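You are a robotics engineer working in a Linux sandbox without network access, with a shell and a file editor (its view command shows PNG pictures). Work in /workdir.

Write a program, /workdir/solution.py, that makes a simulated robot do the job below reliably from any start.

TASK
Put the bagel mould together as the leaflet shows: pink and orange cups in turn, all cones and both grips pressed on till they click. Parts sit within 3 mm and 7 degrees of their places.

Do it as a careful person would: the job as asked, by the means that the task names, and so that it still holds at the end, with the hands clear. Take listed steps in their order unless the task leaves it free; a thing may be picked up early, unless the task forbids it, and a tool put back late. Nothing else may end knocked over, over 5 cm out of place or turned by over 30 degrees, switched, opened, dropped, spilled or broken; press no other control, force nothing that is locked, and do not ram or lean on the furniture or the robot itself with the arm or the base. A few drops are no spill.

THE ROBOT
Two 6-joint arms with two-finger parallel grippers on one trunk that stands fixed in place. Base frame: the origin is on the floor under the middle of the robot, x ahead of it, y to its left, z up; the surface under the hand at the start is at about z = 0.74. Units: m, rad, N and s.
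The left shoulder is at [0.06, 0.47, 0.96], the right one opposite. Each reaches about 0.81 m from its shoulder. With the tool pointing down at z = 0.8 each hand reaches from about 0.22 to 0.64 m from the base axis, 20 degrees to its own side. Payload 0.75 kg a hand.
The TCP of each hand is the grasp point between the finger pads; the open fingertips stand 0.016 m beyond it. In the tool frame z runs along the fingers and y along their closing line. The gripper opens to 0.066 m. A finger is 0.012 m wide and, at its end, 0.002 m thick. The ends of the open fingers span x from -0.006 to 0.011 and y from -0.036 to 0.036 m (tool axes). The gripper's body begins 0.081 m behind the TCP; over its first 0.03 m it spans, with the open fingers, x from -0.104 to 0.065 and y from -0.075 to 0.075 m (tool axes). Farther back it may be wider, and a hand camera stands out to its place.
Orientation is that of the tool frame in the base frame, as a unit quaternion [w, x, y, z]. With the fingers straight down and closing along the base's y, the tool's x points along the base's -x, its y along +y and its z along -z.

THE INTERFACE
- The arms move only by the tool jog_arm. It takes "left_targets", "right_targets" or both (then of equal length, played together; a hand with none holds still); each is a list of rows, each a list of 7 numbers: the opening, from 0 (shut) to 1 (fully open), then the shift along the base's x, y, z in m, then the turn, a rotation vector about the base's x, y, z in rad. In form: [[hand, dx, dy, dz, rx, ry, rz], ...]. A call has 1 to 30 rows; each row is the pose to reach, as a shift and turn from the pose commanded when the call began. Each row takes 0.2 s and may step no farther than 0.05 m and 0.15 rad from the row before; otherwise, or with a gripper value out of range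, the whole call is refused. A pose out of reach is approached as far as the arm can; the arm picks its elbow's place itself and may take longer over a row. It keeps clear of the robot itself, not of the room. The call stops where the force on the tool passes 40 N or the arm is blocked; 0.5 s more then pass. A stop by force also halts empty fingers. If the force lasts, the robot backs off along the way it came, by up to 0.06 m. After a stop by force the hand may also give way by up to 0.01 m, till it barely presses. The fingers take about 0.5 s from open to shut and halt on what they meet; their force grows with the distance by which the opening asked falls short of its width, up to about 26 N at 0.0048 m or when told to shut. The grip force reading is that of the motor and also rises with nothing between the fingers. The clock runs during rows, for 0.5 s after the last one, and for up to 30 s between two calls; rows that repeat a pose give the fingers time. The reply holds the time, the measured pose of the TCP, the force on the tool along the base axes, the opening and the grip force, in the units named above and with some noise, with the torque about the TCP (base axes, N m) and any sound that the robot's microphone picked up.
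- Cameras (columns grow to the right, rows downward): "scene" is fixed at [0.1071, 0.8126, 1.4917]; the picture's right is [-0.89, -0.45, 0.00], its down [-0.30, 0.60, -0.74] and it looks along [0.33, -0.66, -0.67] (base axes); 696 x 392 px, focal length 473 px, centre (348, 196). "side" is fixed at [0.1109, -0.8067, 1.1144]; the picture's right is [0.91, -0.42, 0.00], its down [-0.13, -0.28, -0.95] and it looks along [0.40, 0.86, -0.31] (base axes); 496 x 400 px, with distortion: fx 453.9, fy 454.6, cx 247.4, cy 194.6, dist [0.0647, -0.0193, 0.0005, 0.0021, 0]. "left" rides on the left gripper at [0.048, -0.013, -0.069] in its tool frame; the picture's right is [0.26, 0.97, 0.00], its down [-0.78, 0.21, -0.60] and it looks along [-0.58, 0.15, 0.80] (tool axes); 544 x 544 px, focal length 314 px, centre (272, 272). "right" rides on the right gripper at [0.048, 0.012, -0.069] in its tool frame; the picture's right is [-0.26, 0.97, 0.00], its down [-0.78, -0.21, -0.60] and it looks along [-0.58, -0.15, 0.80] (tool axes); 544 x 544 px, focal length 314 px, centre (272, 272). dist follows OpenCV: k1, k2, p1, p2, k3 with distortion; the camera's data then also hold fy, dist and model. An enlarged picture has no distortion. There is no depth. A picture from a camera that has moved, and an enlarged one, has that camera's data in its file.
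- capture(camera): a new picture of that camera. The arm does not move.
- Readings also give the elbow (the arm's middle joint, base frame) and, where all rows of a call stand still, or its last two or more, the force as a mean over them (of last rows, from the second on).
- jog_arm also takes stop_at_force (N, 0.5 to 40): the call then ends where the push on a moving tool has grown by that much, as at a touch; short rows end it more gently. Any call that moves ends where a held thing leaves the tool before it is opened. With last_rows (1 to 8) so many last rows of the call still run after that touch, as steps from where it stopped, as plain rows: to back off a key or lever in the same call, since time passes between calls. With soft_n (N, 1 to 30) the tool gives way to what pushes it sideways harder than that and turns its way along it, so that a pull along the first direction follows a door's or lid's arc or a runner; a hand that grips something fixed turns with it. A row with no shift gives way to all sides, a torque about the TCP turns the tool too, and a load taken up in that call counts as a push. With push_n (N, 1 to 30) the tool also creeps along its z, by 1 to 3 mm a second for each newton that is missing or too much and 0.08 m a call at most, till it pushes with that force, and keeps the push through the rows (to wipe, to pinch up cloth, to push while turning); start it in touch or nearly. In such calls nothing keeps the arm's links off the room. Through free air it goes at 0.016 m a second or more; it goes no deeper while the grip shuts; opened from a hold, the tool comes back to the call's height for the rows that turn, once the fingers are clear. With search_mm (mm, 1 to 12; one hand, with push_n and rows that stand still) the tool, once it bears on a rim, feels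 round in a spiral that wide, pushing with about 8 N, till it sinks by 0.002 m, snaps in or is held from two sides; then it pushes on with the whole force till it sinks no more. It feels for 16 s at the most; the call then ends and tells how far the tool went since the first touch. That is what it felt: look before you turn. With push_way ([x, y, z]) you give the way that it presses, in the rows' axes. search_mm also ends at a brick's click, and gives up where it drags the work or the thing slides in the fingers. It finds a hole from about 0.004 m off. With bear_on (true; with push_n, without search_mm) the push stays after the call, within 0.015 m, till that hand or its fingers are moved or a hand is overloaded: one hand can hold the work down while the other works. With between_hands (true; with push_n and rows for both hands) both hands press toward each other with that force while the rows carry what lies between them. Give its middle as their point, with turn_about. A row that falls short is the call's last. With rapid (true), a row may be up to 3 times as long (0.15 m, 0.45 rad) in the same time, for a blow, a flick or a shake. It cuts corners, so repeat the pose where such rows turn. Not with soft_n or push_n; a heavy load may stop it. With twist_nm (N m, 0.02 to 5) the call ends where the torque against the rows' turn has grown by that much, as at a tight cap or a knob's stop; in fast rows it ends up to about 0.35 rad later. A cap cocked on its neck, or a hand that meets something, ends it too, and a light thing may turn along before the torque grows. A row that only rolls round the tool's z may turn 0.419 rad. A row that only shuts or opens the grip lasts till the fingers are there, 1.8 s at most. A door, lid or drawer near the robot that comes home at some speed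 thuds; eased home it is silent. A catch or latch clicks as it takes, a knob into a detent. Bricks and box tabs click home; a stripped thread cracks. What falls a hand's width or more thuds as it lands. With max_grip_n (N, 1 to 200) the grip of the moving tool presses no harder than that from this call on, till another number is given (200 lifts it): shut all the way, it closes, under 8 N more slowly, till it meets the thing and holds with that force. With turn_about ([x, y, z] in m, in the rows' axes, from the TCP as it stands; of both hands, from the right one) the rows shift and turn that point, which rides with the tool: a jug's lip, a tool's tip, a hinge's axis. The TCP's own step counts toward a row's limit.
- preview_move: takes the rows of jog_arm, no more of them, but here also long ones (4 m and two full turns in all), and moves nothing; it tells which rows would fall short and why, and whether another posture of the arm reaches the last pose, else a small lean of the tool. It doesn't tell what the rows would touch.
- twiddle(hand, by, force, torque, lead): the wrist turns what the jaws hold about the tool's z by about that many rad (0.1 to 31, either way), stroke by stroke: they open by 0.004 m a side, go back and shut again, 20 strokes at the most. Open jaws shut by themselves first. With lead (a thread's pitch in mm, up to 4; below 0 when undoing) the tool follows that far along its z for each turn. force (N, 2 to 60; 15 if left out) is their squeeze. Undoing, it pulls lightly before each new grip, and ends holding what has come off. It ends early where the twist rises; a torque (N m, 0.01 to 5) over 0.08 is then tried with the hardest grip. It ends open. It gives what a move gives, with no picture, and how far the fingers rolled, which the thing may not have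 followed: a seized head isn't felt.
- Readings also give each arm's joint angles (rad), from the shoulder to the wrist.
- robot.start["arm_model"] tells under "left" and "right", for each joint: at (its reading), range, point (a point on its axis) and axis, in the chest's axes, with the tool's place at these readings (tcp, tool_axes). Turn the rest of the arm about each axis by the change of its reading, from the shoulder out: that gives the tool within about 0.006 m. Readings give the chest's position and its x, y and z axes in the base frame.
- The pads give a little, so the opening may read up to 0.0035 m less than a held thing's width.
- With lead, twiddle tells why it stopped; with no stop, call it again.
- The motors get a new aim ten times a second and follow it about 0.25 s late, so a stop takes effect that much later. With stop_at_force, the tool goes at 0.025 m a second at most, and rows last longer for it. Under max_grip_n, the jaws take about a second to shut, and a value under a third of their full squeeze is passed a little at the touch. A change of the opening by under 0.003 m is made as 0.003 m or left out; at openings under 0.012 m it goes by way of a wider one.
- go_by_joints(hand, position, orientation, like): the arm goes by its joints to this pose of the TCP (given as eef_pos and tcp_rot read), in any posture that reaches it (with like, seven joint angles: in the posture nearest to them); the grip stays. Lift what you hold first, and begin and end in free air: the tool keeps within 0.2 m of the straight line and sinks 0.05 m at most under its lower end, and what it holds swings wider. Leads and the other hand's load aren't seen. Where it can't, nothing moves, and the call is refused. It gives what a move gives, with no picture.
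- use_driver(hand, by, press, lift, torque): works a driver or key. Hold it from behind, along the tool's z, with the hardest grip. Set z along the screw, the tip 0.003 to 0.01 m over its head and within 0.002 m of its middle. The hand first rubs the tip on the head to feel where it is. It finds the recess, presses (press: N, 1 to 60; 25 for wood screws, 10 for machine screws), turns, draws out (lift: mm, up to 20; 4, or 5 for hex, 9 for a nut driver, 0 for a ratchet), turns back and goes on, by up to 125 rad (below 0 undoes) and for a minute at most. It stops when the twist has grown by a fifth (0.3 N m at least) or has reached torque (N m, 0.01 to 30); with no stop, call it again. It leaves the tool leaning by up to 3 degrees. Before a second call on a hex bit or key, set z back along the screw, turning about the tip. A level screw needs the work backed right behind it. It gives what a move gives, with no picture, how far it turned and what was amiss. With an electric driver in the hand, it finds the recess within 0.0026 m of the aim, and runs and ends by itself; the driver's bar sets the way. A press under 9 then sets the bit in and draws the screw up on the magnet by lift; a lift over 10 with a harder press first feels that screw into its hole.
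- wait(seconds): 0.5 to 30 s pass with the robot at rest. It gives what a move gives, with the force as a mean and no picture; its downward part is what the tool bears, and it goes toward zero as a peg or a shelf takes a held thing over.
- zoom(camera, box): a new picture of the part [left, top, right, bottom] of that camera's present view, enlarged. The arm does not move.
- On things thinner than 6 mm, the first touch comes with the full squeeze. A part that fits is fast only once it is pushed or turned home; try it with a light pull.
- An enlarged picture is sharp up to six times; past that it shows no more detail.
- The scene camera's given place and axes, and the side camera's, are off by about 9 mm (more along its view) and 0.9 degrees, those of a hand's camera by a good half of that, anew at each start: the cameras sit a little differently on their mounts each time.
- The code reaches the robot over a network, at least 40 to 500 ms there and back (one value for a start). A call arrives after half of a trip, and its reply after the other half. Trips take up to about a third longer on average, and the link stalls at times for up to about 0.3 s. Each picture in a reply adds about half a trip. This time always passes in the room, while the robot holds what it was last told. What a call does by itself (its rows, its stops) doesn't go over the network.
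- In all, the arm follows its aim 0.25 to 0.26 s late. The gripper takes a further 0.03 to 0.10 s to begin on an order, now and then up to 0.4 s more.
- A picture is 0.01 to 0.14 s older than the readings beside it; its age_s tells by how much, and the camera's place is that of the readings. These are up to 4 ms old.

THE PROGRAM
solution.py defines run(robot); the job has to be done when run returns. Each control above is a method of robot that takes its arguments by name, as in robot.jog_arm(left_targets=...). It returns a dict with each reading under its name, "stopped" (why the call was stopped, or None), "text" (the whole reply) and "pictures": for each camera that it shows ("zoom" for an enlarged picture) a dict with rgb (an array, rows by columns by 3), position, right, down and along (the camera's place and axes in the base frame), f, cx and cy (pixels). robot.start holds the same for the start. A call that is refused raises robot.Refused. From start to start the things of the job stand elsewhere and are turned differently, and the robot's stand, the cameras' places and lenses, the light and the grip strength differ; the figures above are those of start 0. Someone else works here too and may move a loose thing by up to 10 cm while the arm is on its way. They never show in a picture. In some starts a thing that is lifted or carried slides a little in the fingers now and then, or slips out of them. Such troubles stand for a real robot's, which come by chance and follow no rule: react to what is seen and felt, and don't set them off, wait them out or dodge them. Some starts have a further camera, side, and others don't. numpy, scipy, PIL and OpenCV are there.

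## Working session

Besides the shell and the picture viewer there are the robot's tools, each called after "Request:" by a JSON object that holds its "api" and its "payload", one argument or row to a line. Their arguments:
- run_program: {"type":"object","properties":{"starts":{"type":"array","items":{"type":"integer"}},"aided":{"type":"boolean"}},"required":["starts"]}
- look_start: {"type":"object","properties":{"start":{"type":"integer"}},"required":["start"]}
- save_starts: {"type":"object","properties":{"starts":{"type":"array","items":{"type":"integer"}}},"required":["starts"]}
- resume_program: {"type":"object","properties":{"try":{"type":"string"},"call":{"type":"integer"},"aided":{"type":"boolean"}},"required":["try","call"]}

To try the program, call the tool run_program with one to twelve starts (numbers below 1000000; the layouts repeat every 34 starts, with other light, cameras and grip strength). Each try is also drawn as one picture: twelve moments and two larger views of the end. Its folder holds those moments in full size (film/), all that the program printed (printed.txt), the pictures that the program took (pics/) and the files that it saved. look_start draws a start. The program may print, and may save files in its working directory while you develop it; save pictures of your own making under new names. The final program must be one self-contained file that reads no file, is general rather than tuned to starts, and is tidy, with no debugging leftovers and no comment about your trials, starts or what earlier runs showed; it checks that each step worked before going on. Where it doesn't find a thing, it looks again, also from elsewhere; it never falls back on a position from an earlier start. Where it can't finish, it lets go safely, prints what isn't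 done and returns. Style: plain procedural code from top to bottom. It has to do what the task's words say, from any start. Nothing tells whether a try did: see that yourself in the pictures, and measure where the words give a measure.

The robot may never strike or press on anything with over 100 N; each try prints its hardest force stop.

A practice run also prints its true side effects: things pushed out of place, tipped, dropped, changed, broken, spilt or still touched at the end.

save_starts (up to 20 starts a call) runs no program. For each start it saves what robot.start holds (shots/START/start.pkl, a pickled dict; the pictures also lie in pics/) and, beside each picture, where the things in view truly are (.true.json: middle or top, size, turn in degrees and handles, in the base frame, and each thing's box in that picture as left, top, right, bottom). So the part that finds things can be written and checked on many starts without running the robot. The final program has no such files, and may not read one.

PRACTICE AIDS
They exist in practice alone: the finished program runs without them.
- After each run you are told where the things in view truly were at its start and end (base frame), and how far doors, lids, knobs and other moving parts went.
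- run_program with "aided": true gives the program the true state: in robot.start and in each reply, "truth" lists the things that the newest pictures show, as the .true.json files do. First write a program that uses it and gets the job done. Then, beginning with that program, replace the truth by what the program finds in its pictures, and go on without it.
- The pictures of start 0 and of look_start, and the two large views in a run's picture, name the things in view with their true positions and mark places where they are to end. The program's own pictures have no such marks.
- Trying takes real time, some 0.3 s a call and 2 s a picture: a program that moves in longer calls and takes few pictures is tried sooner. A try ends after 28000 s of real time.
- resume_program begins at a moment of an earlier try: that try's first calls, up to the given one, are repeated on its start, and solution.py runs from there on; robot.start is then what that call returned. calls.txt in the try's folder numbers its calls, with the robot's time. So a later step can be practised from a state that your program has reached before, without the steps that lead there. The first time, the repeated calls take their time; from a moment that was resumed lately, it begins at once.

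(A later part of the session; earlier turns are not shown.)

```bash
cd /workdir/dev; cat p2_see.py
```

```text
# ---------------------------------------------------------------- shapes

def lathe(*rings):
    """Points on circles round the z axis, each given by its radius and level."""
    angles = np.linspace(0, 2 * np.pi, 40, endpoint=False)
    return np.vstack([np.c_[r * np.cos(angles), r * np.sin(angles), np.full(40, z)] for r, z in rings])


def slab(half_x, half_y, corner, *levels):
    """A rounded rectangle at these levels."""
    return np.vstack([ring + np.sign(ring) * [half_x - corner, half_y - corner, 0.0]
                      for ring in (lathe((corner, z))[1::2] for z in levels)])


# The frame's origin is the middle of the plate's top; a part's is the middle of its underside.
PLATE = 0.016
HOLES = [np.array([0.0836 * i, 0.0418 * j, 0.0]) for i in (-1, 0, 1) for j in (-1, 1)]
HOLE_RADIUS = 0.0295
RIBS = [np.array([0.1476 * i, 0.0, 0.0]) for i in (-1, 1)]
FLANGE, CUP_HEIGHT, CUP_FLOOR, CONE_HEIGHT, GRIP_HEIGHT = 0.0138, 0.0285, 0.003, 0.035, 0.0142
SOLIDS = {
    "cup": [lathe((0.0321, FLANGE), (0.0324, FLANGE + 0.0013), (0.0321, FLANGE + 0.0026)),
            lathe((0.029, FLANGE), (0.029, CUP_HEIGHT - 0.0008), (0.0284, CUP_HEIGHT)),
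            lathe((0.02, 0.0), (0.026, 0.0034), (0.0288, 0.0084), (0.0288, FLANGE))],
    "cone": [lathe((0.0102, 0.0), (0.0107, 0.0006), (0.0079, 0.007)), lathe((0.0082, 0.005), (0.0067, 0.02)),
             lathe((0.0069, 0.018), (0.0067, 0.032), (0.0054, 0.034), (0.002, CONE_HEIGHT))],
    "grip": [np.vstack([slab(0.030, 0.010, 0.0028, 0.0, 0.012), slab(0.0274, 0.0074, 0.0028, GRIP_HEIGHT)])],
    "frame": [slab(0.1336, 0.0918, 0.004, 0.0, -PLATE), slab(0.1596, 0.038, 0.004, 0.0, -0.004)]
             + [slab(0.002, 0.022, 0.001, 0.0, 0.01) + rib for rib in RIBS],
}
CUP_TOP = SOLIDS["cup"][:2]
SHAPE = {"pink": "cup", "orange": "cup", "cone": "cone", "grip": "grip", "frame": "frame"}
KINDS = ("pink", "orange", "cone", "grip")
MIDDLE = {"cup": 0.016, "cone": 0.0155, "grip": 0.007}
LYING = about_y(np.radians(96.5))


def solids(thing):
    return SOLIDS[SHAPE[thing["kind"]]]


def middle(part):
    return part["pose"][0] + MIDDLE[SHAPE[part["kind"]]] * part["pose"][1][:, 2]


def resting(shape, spot, axes, level=TABLE):
    """The pose in which a part with these axes rests on a level, its middle over the spot."""
    lowest = min((piece @ axes[2]).min() for piece in SOLIDS[shape])
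    return np.r_[spot[:2] - MIDDLE[shape] * axes[:2, 2], level - lowest], axes


def frame_lines(pose):
    """The plate's edges as a camera sees them: short lines that have the plate on their left."""
    def facing(lines):
        sight, out = -pose[0] @ pose[1] - lines.mean(1), np.cross(lines[:, 1] - lines[:, 0], UP)
        return (sight * out).sum(1) / length(out) / length(sight)

    circle = lathe((HOLE_RADIUS, 0.0))[::-1]
    holes = np.vstack([np.stack([circle, np.roll(circle, -1, axis=0)], 1) + hole for hole in HOLES])
    holes[facing(holes) > 0, :, 2] = -0.003
    lines = [holes]
    for a, b, count, skirt in (((-0.125, -0.0918), (0.125, -0.0918), 50, True),
                               ((0.1336, -0.085), (0.1336, -0.045), 12, True),
                               ((0.137, -0.0395), (0.154, -0.0354), 12, False),
                               ((0.1597, -0.029), (0.1597, 0.029), 30, False),
                               ((0.154, 0.0354), (0.137, 0.0395), 12, False),
                               ((0.1336, 0.045), (0.1336, 0.085), 12, True)):
        row = np.linspace((*a, 0.0), (*b, 0.0), count + 1)
        both = np.vstack([np.stack([row[:-1], row[1:]], 1) * sign for sign in (1, -1)])
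        lines.append(both[facing(both) < 0.04] if skirt else both)
    return np.vstack(lines)


def finger_lines(gap):
    """The edges that outline both fingertips in the hand's camera."""
    lines = []
    for a, b, count in (((0.0096, 0.0125, -0.024), (0.005, 0.001, 0.0), 12), ((0.005, 0.0, 0.0), (-0.005, 0.0, 0.0), 8),
                        ((-0.005, 0.0, 0.0), (-0.0172, 0.0033, -0.036), 12)):
        row = np.linspace(a, b, count + 3)[1:-1] + TIP + [0.0, gap / 2, 0.0]
        lines += [np.stack([row[:-1], row[1:]], 1), np.stack([row[1:], row[:-1]], 1) * [1, -1, 1]]
    return np.vstack(lines)


def finger_solids(gap):
    corners = np.array([(x, y, z) for z, xs, ys in ((0.0, (-0.005, 0.005), (0.0, 0.002)),
                                                    (-0.06, (-0.026, 0.017), (0.005, 0.031)),
                                                    (-0.085, (-0.034, 0.02), (0.007, 0.031))) for x in xs for y in ys])
    return [(corners + TIP + [0.0, gap / 2, 0.0]) * [1, s, 1] for s in (1, -1)]


# ---------------------------------------------------------------- pictures

# The least tint that tells a cup, and a grip.
RED, TEAL = 0.067, 0.17


def take_view(hand):
    return as_view(hand, link["robot"].capture(camera=hand)["pictures"][hand])


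def as_view(hand, picture):
    """A picture with the joint readings at its moment, as the camera's given pose tells them."""
    arm = arms[hand]
    given = Rotation.from_matrix(np.array([picture[key] for key in ("right", "down", "along")]).T)
    axes = given.as_matrix() @ MOUNT_AXES[hand].T
    weight = np.repeat([4.0, 1.0], 3)
    miss = pose_miss(forward(hand, arm["q"]), (np.array(picture["position"]) - axes @ MOUNT_PLACE[hand], axes)) * weight
    rows = jacobian(hand, arm["q"]) * weight[:, None]
    q = arm["q"] + np.linalg.solve(rows.T @ rows + 0.3 * np.eye(6), rows.T @ miss)
    link["views"] = link.get("views", 0) + 1
    return {"hand": hand, "q": q, "gap": arm["gap"], "rgb": np.array(picture["rgb"]), "f": picture["f"],
            "centre": np.array([picture["cx"], picture["cy"]]) - 0.5, "number": link["views"], "features": {}}


def camera_pose(view):
    arm = arms[view["hand"]]
    place, axes = tool_pose(view["hand"], view["q"])
    return place + axes @ arm["camera"][0], axes @ arm["camera"][1]


def seen_from(camera, pose):
    """A pose in the axes of another."""
    return (pose[0] - camera[0]) @ camera[1], camera[1].T @ pose[1]


def carried(carrier, pose):
    """The reverse of seen_from."""
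    return carrier[0] + carrier[1] @ pose[0], carrier[1] @ pose[1]


def pixels(view, pose, points):
    """Where points of a thing show whose pose is given in the camera's axes."""
    local = points @ pose[1].T + pose[0]
    return view["centre"] + view["f"] * local[..., :2] / np.maximum(local[..., 2:], 0.004)


def base_pixels(view, points):
    return pixels(view, seen_from(camera_pose(view), (np.zeros(3), np.eye(3))), points)


def on_level(view, spots, height):
    """The points at this height that show at these pixels."""
    place, axes = camera_pose(view)
    rays = np.c_[(np.reshape(spots, (-1, 2)) - view["centre"]) / view["f"], np.ones(np.size(spots) // 2)] @ axes.T
    return place + rays * (height - place[2]) / np.minimum(rays[:, 2:], -0.02)


def paint(mask, view, pose, pieces, margin):
    for piece in pieces:
        if (piece @ pose[1][2] + pose[0][2]).max() > 0.004:
            hull = cv2.convexHull(np.round(pixels(view, pose, piece)).astype(np.int32))
            cv2.fillConvexPoly(mask, hull, 1)
            cv2.polylines(mask, [hull], True, 1, 2 * margin)
    return mask


def finger_mask(view, margin=4):
    pose = seen_from(arms[view["hand"]]["camera"], (np.zeros(3), np.eye(3)))
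    return paint(np.zeros(view["rgb"].shape[:2], np.uint8), view, pose, finger_solids(view["gap"]), margin)


def things_mask(view, things, margin=4):
    """The fingers and these things, as they should show."""
    mask, camera = finger_mask(view), camera_pose(view)
    for thing in things:
        paint(mask, view, seen_from(camera, thing["pose"]), solids(thing), margin)
    return mask


def feature(view, name):
    if name not in view["features"]:
        view["features"][name] = highlight(view["rgb"], name)
    return view["features"][name]


def highlight(rgb, name):
    """A picture in which the named thing or tint is brighter than what lies around it."""
    rgb = cv2.GaussianBlur(rgb.astype(np.float32), (0, 0), 0.8)
    r, g, b = cv2.split(rgb)
    total = r + g + b + 30
    if name == "frame":
        return np.log(r + b + 20) * 1.5
    if name == "cone":
        return np.log(np.maximum(np.minimum(g, b) - 0.7 * abs(r - g), 0) + 40) * 2
    if name in ("cup", "grip"):
        return (r - g if name == "cup" else (g + b) / 2 - r) / 40
    if name in ("red", "teal"):
        return (r - g if name == "red" else (g + b) / 2 - r) / total
    dark = np.median(rgb[total < np.percentile(total, 8)], axis=0) + 0.1
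    tint = length(rgb - (total[..., None] - 30) * dark / dark.sum()) / (total + 30)
    return -np.minimum(tint / 0.03 + np.maximum(total - 360, 0) / 150, 1.3)


def sample(image, spots, outside=0.0):
    rows = spots.reshape(len(spots), -1, 2).astype(np.float32)
    values = cv2.remap(image, rows, None, cv2.INTER_LINEAR, borderValue=outside)
    return values.reshape(spots.shape[:-1] + image.shape[2:])


# ---------------------------------------------------------------- fitting outlines

def silhouette(view, pose, pieces, most=120):
    """The outline of a union of convex pieces, as short lines."""
    spots = [pixels(view, pose, piece).astype(np.float32) for piece in pieces]
    hulls = [cv2.convexHull(spot, clockwise=True, returnPoints=False).ravel() for spot in spots]
    lines = []
    for i, (piece, spot, hull) in enumerate(zip(pieces, spots, hulls)):
        loop = np.r_[hull, hull[0]]
        along = np.r_[0.0, np.cumsum(length(np.diff(spot[loop], axis=0)))]
        marks = np.linspace(0.0, along[-1], int(np.clip(along[-1] / 4, 24, most)))
        row = np.array([np.interp(marks, along, column) for column in piece[loop].T]).T
        others = [spots[j][hulls[j]] for j in range(len(pieces)) if j != i]
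        outer = [all(cv2.pointPolygonTest(other, (float(u), float(v)), True) < 0.2 for other in others)
                 for u, v in pixels(view, pose, (row[1:] + row[:-1]) / 2)]
        lines.append(np.stack([row[:-1], row[1:]], 1)[outer])
    return np.vstack(lines)


def line_normals(view, pose, lines):
    ends = pixels(view, pose, lines)
    along = ends[:, 1] - ends[:, 0]
    return ends.mean(1), along[:, ::-1] * [-1, 1] / (length(along)[:, None] + 1e-9)


def match_edges(view, image, hidden, pose, lines, span):
    """For each line in sight, the steepest fall of the image across it."""
    spots, normals = line_normals(view, pose, lines)
    sight = sample(hidden.astype(np.float32), spots, 1.0) == 0
    sight &= (spots > 3).all(1) & (spots < np.array(hidden.shape[::-1]) - 4).all(1)
    if not sight.any():
        return {"points": np.zeros((0, 3)), "edges": np.zeros((0, 2)), "normals": np.zeros((0, 2)), "sight": sight}
    spots, normals = spots[sight], normals[sight]
    offsets = np.arange(-span - 2, span + 2.1, 0.5)
    across = np.clip(spots[:, None] + normals[:, None] * offsets[:, None], 0, np.array(hidden.shape[::-1]) - 1)
    fall = -ndimage.gaussian_filter1d(sample(image, across), 1.3, axis=1, order=1)
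    best, each = fall[:, 4:-4].argmax(1) + 4, np.arange(len(spots))
    a, b, c = fall[each, best - 1], fall[each, best], fall[each, best + 1]
    shift = offsets[best] + 0.5 * np.clip((a - c) / np.minimum(2 * (a - 2 * b + c), -1e-9), -1, 1)
    edges = spots + normals * shift[:, None]
    clear = (b > 0.02) & (sample(hidden.astype(np.float32), edges, 1.0) == 0)
    return {"points": lines[sight].mean(1)[clear], "edges": edges[clear], "normals": normals[clear], "sight": sight}


def edge_misses(view, pose, match):
    return ((pixels(view, pose, match["points"]) - match["edges"]) * match["normals"]).sum(1)


def fit_outline(view, layers, pose_of, spread, spans, start=None):
    """Fits a pose to edges. Each layer is an image, what is hidden in it, and the lines that should show at a pose."""
    guess = np.zeros(6)
    x = np.array(guess if start is None else start, float)
    for span in spans:
        pose = pose_of(x)
        matches = [match_edges(view, image, hidden, pose, lines_at(pose), span) for image, hidden, lines_at in layers]
        match = {key: np.concatenate([each[key] for each in matches]) for key in matches[0]}
        if len(match["points"]) < 8:
            return {"x": x, "share": 0.0, "sight": 0.0, "count": 0}
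        noise = max(1.5, span / 3)
        x = solve(lambda y: edge_misses(view, pose_of(y), match) / noise, x, guess, spread, max(0.5, span / 5) / noise)
    count = np.exp(-(edge_misses(view, pose_of(x), match) / 1.2) ** 2).sum()
    return {"x": x, "share": count / match["sight"].sum(), "sight": match["sight"].mean(), "count": count}


def nudged(pose, x):
    return pose[0] + x[:3], turn(x[3:]) @ pose[1]


# ---------------------------------------------------------------- the table from above

CELL = 0.002
GRID = np.stack(np.meshgrid(np.arange(0.1, 1.1, CELL), np.arange(-0.9, 0.9, CELL), [0.0]), -1)[:, :, 0]
ROBOT_STAND = np.where(GRID[..., 0] < 0.215, 0.84, TABLE).astype(np.float32)


def cell_of(points):
    return (points[..., :2] - GRID[0, 0, :2]) / CELL


def from_above(view, image, height, margin=4):
    """The image on the level grid; zero where it shows nothing."""
    open_view = np.where(finger_mask(view, margin), 0, image).astype(np.float32)
    return sample(open_view, base_pixels(view, GRID + height * UP))


def greenness(rgb):
    return rgb @ np.array([-1.0, 2.0, -1.0]) / (rgb.sum(-1) + 30)


def table_colour(view):
    """The usual colour of the table in this picture."""
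    spots = np.mgrid[4:view["rgb"].shape[0]:8, 4:view["rgb"].shape[1]:8].reshape(2, -1)
    places = on_level(view, spots[::-1].T, TABLE)
    colours = cv2.blur(view["rgb"], (5, 5))[tuple(spots)].astype(float)
    usable = (finger_mask(view, 20)[tuple(spots)] == 0) & (colours[:, 1] < 1.5 * colours[:, 0])
    usable &= (abs(places[:, 0] - 0.5) < 0.3) & (abs(places[:, 1]) < 0.65)
    green = np.where(usable, greenness(colours), 0.0)
    return np.median(colours[green >= 0.5 * np.percentile(green, 98.5)], axis=0)


def over_table(view, name):
    """By how much each pixel exceeds the table in a feature."""
    return feature(view, name) - highlight(table_colour(view)[None, None], name)[0, 0]


def coloured(view):
    """Where cups and grips show, with a margin."""
    tinted = (feature(view, "red") > RED) | (feature(view, "teal") > TEAL)
    return cv2.dilate(tinted.astype(np.uint8), np.ones((7, 7)))


def frame_stencil(yaw):
    grid = np.stack(np.meshgrid(*[np.arange(-48, 49) * 2 * CELL] * 2, [0.0]), -1)[:, :, 0] @ about_z(yaw)
    x, y = abs(grid[..., 0]), abs(grid[..., 1])
    plate = ((x < 0.134) & (y < 0.092)) | ((x < 0.16) & (y < 0.036))
    holes = np.any([length(grid - hole) < HOLE_RADIUS for hole in HOLES], axis=0)
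    return (np.where(plate & ~holes, 1.0, np.where(holes, -1.2, -0.6)) * ((x < 0.17) & (y < 0.115))).astype(np.float32)


def spot_frame(view, sight):
    """The frame's pose in the camera's axes, sought all over a picture; None if it does not show."""
    bright = np.where(feature(view, "red") > 0.055, -1.0, np.clip((over_table(view, "frame") - 0.4) * 5, -1, 1))
    plan = from_above(view, bright, TABLE + PLATE, 20)[::2, ::2].copy()
    finds = [(cv2.minMaxLoc(cv2.matchTemplate(plan, frame_stencil(yaw), cv2.TM_CCORR)), yaw)
             for yaw in np.radians(np.arange(0, 180, 4))]
    for _ in range(2):
        (_, _, _, (column, row)), yaw = max(finds, key=lambda find: find[0][1])
        place = GRID[2 * (row + 48), 2 * (column + 48)] + (TABLE + PLATE) * UP
        sighted = sight_frame(view, (place, about_z(yaw)), sight)
        if sighted is not None:
            return sighted
        finds = [find for find in finds if abs(np.sin(find[1] - yaw)) > 0.5]
    return None


def sight_frame(view, pose, sight):
    """The frame's pose in the camera's axes, by its outline alone; None if it does not fit."""
    rough = seen_from(camera_pose(view), pose)
    lines = frame_lines(rough)
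    layer = feature(view, "frame"), finger_mask(view, 8) | coloured(view), lambda _: lines
    fit = fit_outline(view, [layer], lambda x: nudged(rough, x), [0.03] * 3 + [0.1] * 3, (20, 14, 9, 6, 4, 3, 2))
    return nudged(rough, fit["x"]) if fit["share"] > 0.72 and fit["sight"] > sight else None


def level_pose(pose):
    """A frame pose laid flat on the table."""
    return np.r_[pose[0][:2], TABLE + PLATE], about_z(bearing(pose[1][:, 0]))


# ---------------------------------------------------------------- calibration

def calibrate_camera(views):
    """Finds how the camera sits on the hand from where the fingertips show."""
    hand = views[0]["hand"]
    nominal, tool = (MOUNT_PLACE[hand], MOUNT_AXES[hand]), (np.zeros(3), np.eye(3))
    images, lines = [feature(view, "fingers") for view in views], finger_lines(views[0]["gap"])
    normals = line_normals(views[0], seen_from(nominal, tool), lines)[1]
    shifts = np.stack(np.meshgrid(*[np.arange(-0.015, 0.0151, 0.0015)] * 3), -1).reshape(-1, 3)
    spots = pixels(views[0], seen_from(nominal, tool), lines.mean(1) - shifts[:, None])
    image = np.mean(images, axis=0)
    contrast = (sample(image, spots - 4 * normals) - sample(image, spots + 4 * normals)).mean(1)
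    layer = image, np.zeros(image.shape), lambda _: lines
    fit = fit_outline(views[0], [layer], lambda x: seen_from(nudged(nominal, x), tool), [0.01] * 3 + [0.012] * 3,
                      (8, 5, 3, 2), np.r_[shifts[contrast.argmax()], 0, 0, 0])
    arms[hand]["mount"] = arms[hand]["camera"] = nudged(nominal, fit["x"])
    return fit["share"]


def calibrate_arms(sightings):
    """Fits each arm's joint offsets, and the frame's pose, to (view, frame in camera) pairs. Returns their misses."""
    place, axes = world["frame"]["pose"]

    def misses(x):
        world["frame"]["pose"] = nudged((place, axes), np.r_[x[:2], 0, 0, 0, x[2]])
        for arm, y in zip(arms.values(), x[3:].reshape(2, 15)):
            arm["offsets"], arm["base"], arm["camera"] = y[:6], y[6:9], nudged(arm["mount"], y[9:])
        rows = []
        for view, sighted in sightings:
            camera = camera_pose(view)
            expected = seen_from(camera, world["frame"]["pose"])
            if expected[1][:, 0] @ sighted[1][:, 0] < 0:
                expected = expected[0], expected[1] @ about_z(np.pi)
            rows.append(pose_miss(expected, sighted) / np.repeat([0.0004 + 0.001 * sighted[0][2], 0.005], 3))
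        return np.concatenate(rows)

    joints, base, camera_mount = [0.02, 0.012, 0.012, 0.06, 0.06, 0.06], [0.003] * 3, [0.0004] * 3 + [0.006] * 3
    spread = np.r_[0.1, 0.1, 0.3, np.tile(joints + base + camera_mount, 2)]
    guess = np.r_[0, 0, 0, np.tile(np.r_[np.zeros(8), 0.003, np.zeros(6)], 2)]
    x = solve(misses, solve(misses, guess, guess, spread, 1000.0), guess, spread, 2.5)
    return abs(misses(x)).reshape(-1, 6).max(1)
```

```bash
cd /workdir; ls; ls tries | tail -30; cat dev/build.sh dev/notes.py dev/drop.py dev/dropcfg.py dev/short.py dev/mkfinal.py dev/util.py
```

```text
dev
pics
runs
shots
solution.py
start0
v
#!/bin/bash
# build.sh LIMIT files...
cd /workdir/dev; L=$1; shift
cat "$@" > ../solution.py; { echo "LIMIT_S=$L"; cat guard.py devtools.py; } >> ../solution.py
_NOTES = None
def _last():
    return next((e[2] for e in globals().get('LOG', [])[::-1] if 'left_force' in e[2]), {})
def force(hand): return _last().get(hand + '_force', [0, 0, 0])
def note(*a):
    global _NOTES
    if _NOTES is None: _NOTES = open('notes.txt', 'w')
    def f(x):
        if isinstance(x, (str, bool, np.bool_, int)) or x is None: return str(x)
        x = np.asarray(x, float)
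        return ('%.2f' % x) if x.ndim == 0 else '[' + ' '.join('%.1f' % v for v in x.ravel()) + ']'
    _NOTES.write('%d/%.0fs ' % (len(globals().get('LOG', [])), _last().get('time_s', 0)) + ' '.join(f(x) for x in a) + '\n'); _NOTES.flush()
def chosen_seats(): return world['seats']
import random as _rnd
_hover, _mount, _count, _state = hover, mount, {}, {}
def mount(hand, seat):
    shape = SHAPE[seat["kind"]]; _count[shape] = _count.get(shape, 0) + 1
    _state["drop"] = _count[shape] in DROPS.get(shape, ())
    _mount(hand, seat); _state["drop"] = False
def hover(hand, pose):
    if _state.get("drop"):
        _state["drop"] = False
        r = _rnd.Random(int(pose[0][0] * 1e6)); d, a = r.choice(OFFS), r.uniform(0, 6.28)
        for dd in (d, 0):
            if _hover(hand, (pose[0] + dd * about_z(a)[:, 0], pose[1])) is not None: break
        note("FORCED DROP", arms[hand]["held"]["kind"], dd * 1000)
        set_gap(hand, min(arms[hand]["gap"] + 0.02, FULL_GAP)); set_gap(hand, 0.0)
    return _hover(hand, pose)
DROPS={"cup":(2,4,7)}; OFFS=(0.008,0.012,0.016,0.022)
PATIENCE=620.0
import ast,sys
src=''.join(open(f'/workdir/dev/{f}.py').read() for f in ('p1_arm','p2_see','p3_find','p4_plan','p5_job'))
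lines=src.split('\n'); drop=set()
for n in ast.walk(ast.parse(src)):
    if isinstance(n,ast.Expr) and isinstance(n.value,ast.Call) and getattr(n.value.func,'id','')=='note': drop|=set(range(n.lineno-1,n.end_lineno))
out='\n'.join(l for i,l in enumerate(lines) if i not in drop)
ast.parse(out); open(sys.argv[1] if sys.argv[1:] else '/workdir/solution.py','w').write(out)
print(len(out.split('\n')),'lines')
import sys,json,pickle,glob,os
sys.path.insert(0,'/workdir/dev')
from kin import *
def load(f):
    f=f[:-4] if f.endswith('.png') else f
    j=json.load(open(f+'.json'))
    p={k:(np.array(v) if isinstance(v,list) else v) for k,v in j.items()}
    p['rgb']=cv2.imread(f+'.png')[:,:,::-1].copy()
    return p
def project(pic, P):
    d = np.asarray(P) - pic['position']
    z = d @ pic['along']
    return np.stack([pic['cx'] + pic['f'] * (d @ pic['right']) / z, pic['cy'] + pic['f'] * (d @ pic['down']) / z], -1)
def things(i):
    T=[]
    for f in glob.glob(f'/workdir/shots/{i%34}/pics/*.true.json'):
        for t in json.load(open(f))['things']:
            if not any(u['name']==t['name'] and u['centre']==t['centre'] for u in T): T.append(t)
    return T
def cam_R(pic):
    M=np.array([pic['right'],pic['down'],pic['along']]).T
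    u,_,v=np.linalg.svd(M); return u@v

def sub(f,*pairs):
    s=open(f).read()
    for a,b in zip(pairs[::2],pairs[1::2]):
        assert s.count(a)==1,(f,a,s.count(a)); s=s.replace(a,b)
    open(f,'w').write(s)ls: cannot access 'tries': No such file or directory
```

```bash
cd /workdir; ls runs | tail -32; ls runs/025*; sed -n 1,400p runs/025*/notes.txt | cut -c1-170 | grep -v settle | head -230
```

```text
021_start124
021_start125
021_start126
021_start127
021_start128
021_start129
021_start130
021_start131
021_start132
021_start133
021_start134
021_start135
022_start129
022_start133
022_start136
022_start137
022_start138
022_start139
023_start136
024_start140
024_start141
024_start142
024_start143
024_start144
024_start145
024_start146
024_start147
024_start148
024_start149
024_start150
024_start151
025_start147
calls.txt
film
film.png
hang.txt
log.pkl
notes.txt
pics
printed.txt
solution.py
start.pkl
44/119s calibration [3.3 2.3 1.0 0.6 0.6 0.7 0.4 1.3 5.3 0.7 0.7] 8 [554.5 -101.6 756.0]
44/119s PLAN pink left [575.8 323.6] (0.058, 0.25, 0.0) 0.36 stand [380.0 60.0]
47/137s seen [-0.9 -0.4 0.3] 0.88
49/141s down [0.3 -1.2 -0.7 -1.2 3.6 -0.3] [1.2 0.7 1.8]
53/147s gap 48.50
55/149s hold [-1.0 0.2 0.8 -2.9 3.7 0.1] 0.95 0.81
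57/153s hold [0.0 -0.0 -0.0 -1.5 2.6 0.3] 0.94 0.81
59/157s put True True [-1.2 0.5 1.4 0.1 -3.4 -0.9] [-0.9 1.4 7.4]
62/161s PLAN pink right [380.0 60.0] (0.058, 0.62, 0.0) 0.35 mount [596.0 -96.8]
65/170s NOT SEEN
65/170s PLAN pink right [338.6 99.1] (0.058, 0.45, 0.0) 0.23 mount [596.0 -96.8]
67/173s seen [-0.6 0.1 -0.4] 0.86
71/180s down [-0.3 1.9 -1.3 2.1 -3.1 1.6] [-0.1 0.5 1.5]
74/184s gap 53.30
76/187s FLANGE
79/191s down [-0.2 -0.6 -2.4 -4.3 -0.7 0.5] [-1.7 -4.8 1.7]
82/196s gap 47.70
85/201s hold [2.1 0.3 -2.1 -2.2 5.1 0.2] 0.97 0.80
85/201s frame [0.5 -0.1 -1.0 -0.4 2.0 0.1] 0.78 152.25
87/203s hold [0.1 0.0 -0.2 -0.7 0.7 0.6] 0.94 0.80
87/203s frame [0.4 -0.0 -1.2 0.8 2.2 -1.3] 0.77 123.31
87/203s AIM pink right 598.73 -94.21 753.92 596.94 -96.85 740.96 6.89 -16.17 3.32 0.99 1.69
90/208s in [0.5 0.3 -4.5 3.1 4.6 1.7] [-3.5 -2.9 4.6] False
91/209s in [0.1 0.2 -4.7 2.3 6.4 2.1] [-5.1 -4.1 5.8] False
93/210s hold [0.3 -0.0 -0.2 -0.6 5.7 2.2] 0.93 0.79
93/210s frame [-0.3 -0.3 -1.5 -0.9 1.8 -0.2] 0.79 109.82
93/210s AIM pink right 594.82 -97.15 742.20 596.65 -97.18 740.66 1.53 -1.06 4.18 0.99 1.69
98/218s in [1.7 0.6 -7.5 -6.1 0.6 -0.9] [1.3 0.2 0.8] False
99/219s in [2.2 1.1 -3.8 -4.2 -1.9 0.0] [2.4 0.5 3.1] False
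100/220s on [1.1 -1.2 -1.3 -3.7 -4.7 -0.8] [-3.5 -0.6 5.7] False
105/227s frame [-0.5 -0.0 -0.8 1.0 0.3 1.1] 0.65 155.04
105/227s no jam [-0.7 -0.1 0.8 11.2 21.3 5.1] 0.99
105/227s sits cup [-0.7 -0.1 0.8 10.5 18.9 4.8] 0.99 1.00
105/227s PLAN pink left [322.5 331.8] (0.058, 0.25, 0.0) 0.18 stand [380.0 60.0]
108/236s seen [0.5 2.2 1.0] 0.88
110/240s down [0.9 0.3 0.0 2.9 -4.5 2.5] [-1.2 0.3 2.2]
114/245s gap 48.10
116/248s hold [-0.2 0.2 0.6 -2.1 1.6 0.1] 0.95 0.81
118/251s hold [0.7 -0.1 -0.2 1.5 -0.3 0.2] 0.95 0.79
121/256s put True True [0.5 0.5 1.3 0.3 1.3 -2.6] [4.5 -3.8 5.3]
124/261s PLAN pink right [380.0 60.0] (0.058, 0.45, 0.0) 0.20 mount [522.8 -189.9]
128/274s seen [0.5 -3.4 -1.8] 0.84
132/280s down [0.3 2.0 1.3 8.8 -5.8 4.7] [-2.1 -4.6 1.2]
136/285s gap 48.80
139/290s hold [4.0 0.2 -0.1 -1.4 10.9 0.9] 0.97 0.80
139/290s frame [-0.7 -0.7 -1.0 -0.4 -3.5 1.7] 0.88 130.93
141/292s hold [0.0 0.1 -0.2 -0.8 5.1 1.3] 0.96 0.81
141/292s frame [0.0 -0.1 -1.4 0.2 -1.0 -0.0] 0.84 75.63
141/292s AIM pink right 522.13 -188.50 751.82 522.08 -190.69 740.84 6.09 -10.76 -4.46 -0.27 1.69
144/298s in [0.1 0.3 -4.2 -2.1 5.0 3.8] [-1.3 1.4 3.4] False
145/299s in [0.2 0.3 -3.6 -0.1 2.6 2.3] [-5.3 -2.8 4.8] False
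146/300s on [-0.8 -0.5 -3.4 -0.9 4.1 1.4] [-7.1 -4.6 9.5] False
148/302s hold [-0.1 0.1 -0.1 -2.8 14.9 4.5] 0.89 0.80
148/302s frame [1.0 0.6 -1.3 0.4 -0.6 2.1] 0.82 68.32
148/302s AIM pink right 522.13 -189.16 744.00 523.01 -190.10 740.92 2.05 -12.97 -6.77 -0.26 1.69
153/309s in [1.1 -0.3 -3.5 4.2 4.4 -0.6] [-2.4 -1.8 4.2] False
154/311s in [0.8 -0.2 -3.6 4.2 5.8 0.9] [-1.2 -1.3 4.3] False
155/312s on [-0.3 -1.1 -4.0 2.3 8.1 0.9] [-5.5 -5.0 7.0] False
157/313s hold [-0.1 -0.0 0.1 -1.4 14.0 5.1] 0.89 0.81
157/313s frame [0.2 0.6 -1.4 0.0 -0.3 -0.1] 0.83 68.44
157/313s AIM pink right 522.38 -189.07 743.62 523.20 -189.48 740.82 -4.16 -9.43 -2.81 -0.26 1.69
162/321s in [0.3 1.4 -4.2 7.6 2.1 3.3] [-1.9 -1.8 2.6] False
163/322s in [0.4 1.8 -3.2 9.4 1.8 4.0] [-3.6 -2.1 5.6] False
164/324s on [-0.1 2.5 -2.8 5.3 -2.3 3.1] [-6.5 -4.7 10.9] False
169/330s frame [0.3 0.7 -0.9 -1.4 -2.0 0.4] 0.78 126.61
169/330s no jam [0.0 0.6 0.7 23.8 -8.0 3.8] 0.99
169/330s sits cup [0.0 0.6 0.6 20.0 -7.8 4.7] 0.99 1.00
169/330s PLAN pink left [520.5 430.3] (0.058, 0.62, 0.0) 0.38 mount [503.5 -22.8]
173/342s seen [-2.4 -4.0 0.1] 0.88
176/347s down [0.4 -0.5 -0.7 0.4 2.9 0.6] [-4.0 -1.6 1.1]
179/352s gap 47.40
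182/358s hold [-1.2 0.2 0.3 3.8 7.1 -5.7] 0.90 0.78
182/358s frame [0.5 0.9 -0.5 0.9 -0.7 0.1] 0.85 123.04
184/360s hold [-0.0 -0.0 -0.1 4.1 6.8 -4.9] 0.89 0.77
184/360s frame [-0.2 -0.1 -0.7 -0.1 -0.1 -0.0] 0.83 106.61
184/360s AIM pink left 507.12 -24.98 759.40 503.72 -22.04 741.48 -10.10 -9.09 12.25 -1.19 1.69
189/368s in [-1.2 -1.5 -4.8 4.6 1.1 -5.3] [0.0 -0.5 1.5] False
190/370s in [0.5 -2.1 -1.0 -3.5 -3.8 -3.9] [0.1 -1.4 0.7] False
191/371s on [-0.2 -0.9 -0.1 -3.1 -3.0 -0.7] [-6.1 5.5 2.2] False
196/377s frame [0.2 -0.1 -0.3 2.6 0.4 -0.0] 0.80 151.21
196/377s no jam [-0.0 -0.3 0.8 -24.9 11.6 -1.3] 0.99
196/377s sits cup [-0.0 -0.3 0.8 -22.2 10.3 -1.5] 0.99 1.00
196/377s PLAN orange right [374.0 -48.9] (0.058, 0.45, 0.0) 0.20 mount [607.0 -178.1]
199/387s seen [-0.6 -1.4 -1.7] 0.89
202/392s down [1.8 1.0 -1.3 6.3 -4.9 -0.5] [-2.8 -3.0 1.3]
206/397s gap 49.20
209/403s hold [0.8 0.1 -2.4 1.9 -4.6 -3.6] 0.94 0.77
209/403s frame [0.6 -1.1 -0.4 -3.0 -2.0 -2.0] 0.78 127.89
211/406s hold [0.0 0.0 -0.1 3.0 0.0 -3.9] 0.93 0.77
211/406s frame [-0.1 0.2 -0.4 0.4 -3.0 1.9] 0.76 100.47
211/406s AIM orange right 608.83 -177.51 754.04 607.43 -178.99 741.79 1.68 -3.82 1.25 1.00 1.69
216/414s in [0.9 -1.2 -3.6 4.7 -9.5 -3.9] [-5.9 -2.5 1.2] False
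217/415s in [0.6 -1.3 -4.0 4.3 -8.6 -3.9] [-1.1 -0.8 4.2] False
218/416s on [-0.5 -1.4 -3.5 -3.2 -2.4 -10.6] [-1.1 -0.8 6.0] False
220/418s hold [-0.0 0.1 -0.4 2.6 -12.5 -7.1] 0.88 0.76
220/418s frame [0.6 0.2 -0.5 1.2 -3.0 1.7] 0.76 84.34
220/418s AIM orange right 605.76 -178.54 744.10 607.94 -178.83 741.66 -17.91 5.72 -1.25 0.99 1.69
225/426s in [-0.4 -0.3 -7.3 0.4 -5.3 -3.4] [1.2 1.8 1.1] False
226/427s in [1.0 0.2 -3.5 3.6 -12.0 -5.9] [-2.6 -1.5 5.3] False
227/428s on [-0.1 -0.7 -2.9 0.1 2.4 -2.8] [-1.4 -2.3 14.7] False
232/434s frame [0.7 0.8 -0.3 -2.1 -4.2 1.9] 0.77 174.92
232/434s no jam [-0.6 -0.1 0.3 15.3 14.2 -3.4] 0.99
232/434s sits cup [-0.6 -0.1 0.3 11.9 11.2 -2.1] 0.99 1.00
232/434s PLAN orange left [431.9 326.9] (0.058, 0.72, 0.0) 1.32 mount [588.0 -12.2]
235/445s seen [1.8 0.0 0.5] 0.88
241/455s down [0.2 0.2 -0.2 0.6 -1.0 -3.2] [-2.4 1.2 1.3]
245/460s gap 46.60
249/472s slid? [-0.8 0.0 0.6 -0.2 -0.8 -0.1] 0.80 0.98
249/472s hold [-0.9 0.0 0.6 -1.0 -3.6 -0.4] 0.79 0.78
249/472s frame [0.5 -0.2 -0.1 -0.1 -3.0 -1.8] 0.85 144.80
251/475s slid? [-2.3 -0.1 1.7 0.3 -0.9 -0.5] 0.62 0.99
251/475s hold [-2.2 -0.1 1.7 1.3 -2.6 -1.6] 0.62 0.78
251/475s frame [-0.2 -0.2 -0.3 0.2 -4.1 -1.0] 0.78 124.21
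251/475s AIM orange left 588.52 -14.21 753.94 588.19 -12.61 741.88 -6.39 3.42 -1.98 -0.90 1.69
256/482s in [0.5 0.8 -2.1 -5.2 -10.6 4.9] [-5.2 4.1 2.1] False
257/484s on [-0.8 0.6 -1.7 4.5 2.5 -1.7] [5.6 -4.0 -0.9] False
262/490s frame [0.9 -0.3 -0.1 1.3 -2.1 -1.4] 0.76 167.50
262/490s no jam [0.7 -0.4 0.3 -12.2 -0.6 0.5] 0.99
262/490s sits cup [0.7 -0.4 0.3 -7.8 0.1 1.5] 0.98 1.00
262/490s PLAN orange left [436.4 156.1] (0.058, 0.25, 0.0) 0.19 stand [380.0 -40.0]
264/494s seen [0.6 0.1 0.3] 0.88
269/503s down [0.3 -0.0 -0.5 0.1 0.5 6.5] [0.6 -0.9 0.9]
273/508s gap 47.70
275/510s hold [0.2 0.1 1.7 -1.1 1.3 -1.1] 0.96 0.80
277/513s hold [-0.1 -0.0 -0.0 -0.8 1.0 -0.7] 0.97 0.81
279/517s put True True [0.7 1.9 -0.1 9.3 0.9 4.0] [0.0 -1.0 2.0]
282/521s PLAN orange right [380.0 -40.0] (0.058, 0.25, 0.0) 0.13 mount [516.0 -105.9]
285/531s seen [-0.3 -3.7 -1.7] 0.88
287/535s down [0.1 -0.3 0.1 2.1 -1.6 3.0] [0.2 0.0 1.5]
291/541s gap 48.80
294/546s hold [3.4 0.2 -0.9 1.8 9.0 0.3] 0.94 0.80
294/546s frame [-1.2 0.5 -1.5 -1.0 1.0 -1.0] 0.64 59.18
296/549s hold [0.0 0.1 -0.1 -0.2 2.2 2.2] 0.93 0.80
296/549s frame [-0.0 -0.0 -1.6 -1.2 2.8 1.8] 0.70 46.58
296/549s AIM orange right 515.11 -101.67 752.13 514.78 -105.42 740.61 7.35 -13.17 2.77 0.06 1.69
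301/557s in [-0.0 0.3 -6.1 -0.0 0.8 -3.1] [1.4 1.1 3.0] False
302/558s in [0.1 0.7 -3.4 1.5 1.0 -3.8] [-2.2 -2.7 6.9] False
303/559s on [-0.9 -0.1 -2.8 3.2 -0.0 -2.6] [-7.9 -7.3 11.2] False
308/566s frame [0.4 1.2 -1.3 -5.5 -0.6 0.3] 0.70 88.38
308/566s no jam [-0.2 -0.1 0.5 14.3 12.2 3.5] 0.99
308/566s sits cup [-0.2 -0.1 0.4 9.6 7.3 2.9] 0.98 1.00
308/566s PLAN cone right [360.3 -179.1] (0.0135, -0.78, 0.0) 3.27 stand [600.0 -320.0]
311/580s seen [-0.0 -6.8 0.4] 0.87
316/588s down [-0.9 1.6 0.7 8.4 2.3 2.1] [-2.7 -3.8 2.2]
318/591s gap 13.30
320/593s hold [1.1 -0.1 -0.9 -0.3 -5.0 -0.3] 0.98 0.38
322/598s hold [0.3 0.0 -0.4 -0.2 -4.3 -0.2] 0.99 0.36
324/602s put True True [-0.2 -0.7 -1.5 -5.6 2.1 -0.8] [-7.5 -0.8 5.9]
327/607s PLAN cone right [600.0 -320.0] (0.0135, 0.45, 0.0) 0.10 mount [608.2 -177.1]
329/609s seen [-2.1 -5.4 0.6] 0.88
335/619s down [-1.5 0.0 -0.9 -0.4 8.3 -0.7] [0.4 0.1 1.4]
337/621s gap 12.90
340/625s hold [-0.1 -0.1 -1.2 0.5 5.9 0.2] 0.82 0.40
340/625s frame [1.3 -0.8 -0.1 0.6 -2.0 -3.6] 0.72 98.84
340/625s no jam [-0.6 -0.0 0.0 -3.3 19.7 0.5] 0.98
340/625s cup [-0.7 -0.1 -0.0 -0.0 0.1 0.0] 0.98 0.59
342/628s hold [0.1 -0.0 -0.5 0.4 -3.3 0.2] 0.98 0.40
342/628s frame [0.0 -0.3 0.0 1.7 -1.4 -0.7] 0.71 75.82
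342/628s no jam [-0.5 -0.0 -0.0 7.8 20.9 -2.0] 0.98
342/628s cup [-0.6 0.0 -0.2 0.4 0.1 0.0] 0.98 0.58
342/628s AIM cone right 609.06 -176.55 759.10 608.89 -178.12 744.97 -5.32 -3.54 -3.32 1.12 1.69
347/635s in [-2.0 0.3 -10.8 -6.5 3.7 3.9] [-3.7 -1.3 5.3] False
348/636s in [-0.8 0.9 -5.7 -2.7 -1.2 1.0] [0.3 0.7 7.7] False
349/638s on [-1.1 0.8 -4.4 -7.4 5.6 5.7] [-1.3 -3.0 18.0] True
354/645s frame [-0.2 0.3 0.1 2.2 -3.3 -0.6] 0.79 109.88
354/645s sits cone -1.35 1.50
354/645s INSPECT
357/652s sits cup [-0.2 0.4 0.8 3.2 0.1 -0.0] 0.96 1.00
357/652s sits cup [0.1 0.9 1.2 -7.1 -10.0 1.4] 0.98 1.00
357/652s sits cup [0.3 0.0 0.2 2.9 3.3 0.2] 0.98 1.00
357/652s sits cup [0.1 0.1 1.1 -7.6 0.2 -0.2] 0.96 0.89
357/652s sits cup [1.6 0.0 0.5 3.3 7.8 -0.3] 0.98 0.70
357/652s sits cup [-0.3 0.9 1.0 4.9 -3.3 -0.7] 0.98 1.00
357/652s sits cone -0.80 1.55
357/652s INSPECT
359/654s sits cup [-0.0 0.5 0.8 2.2 -5.3 0.8] 0.98 1.00
359/654s sits cup [0.1 0.9 1.3 -7.8 -7.3 2.1] 0.98 1.00
359/654s sits cup [0.2 -0.1 0.6 -6.3 -1.2 -1.3] 0.98 1.00
359/654s sits cup [0.2 0.1 1.0 -0.1 -5.6 0.2] 0.97 0.93
359/654s sits cup [1.6 0.0 0.5 0.9 10.6 -0.5] 0.99 0.70
359/654s sits cup [-0.3 0.9 1.1 8.0 -6.3 0.2] 0.99 1.00
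359/654s sits cone -0.48 1.58
359/654s INSPECT
361/656s sits cup [-0.0 0.5 0.7 -0.9 -2.5 0.4] 0.97 1.00
361/656s sits cup [0.0 0.9 1.2 -4.8 -9.2 2.7] 0.99 1.00
361/656s sits cup [0.2 -0.2 0.4 -5.1 -3.6 0.2] 0.98 1.00
361/656s sits cup [0.1 0.1 0.9 -3.5 -8.7 -0.3] 0.98 0.93
361/656s sits cup [1.4 -0.1 0.5 -1.2 2.1 -0.1] 0.99 0.72
361/656s sits cup [-0.3 0.9 0.9 5.1 -8.0 1.6] 0.99 1.00
361/656s sits cone -0.62 1.50
```

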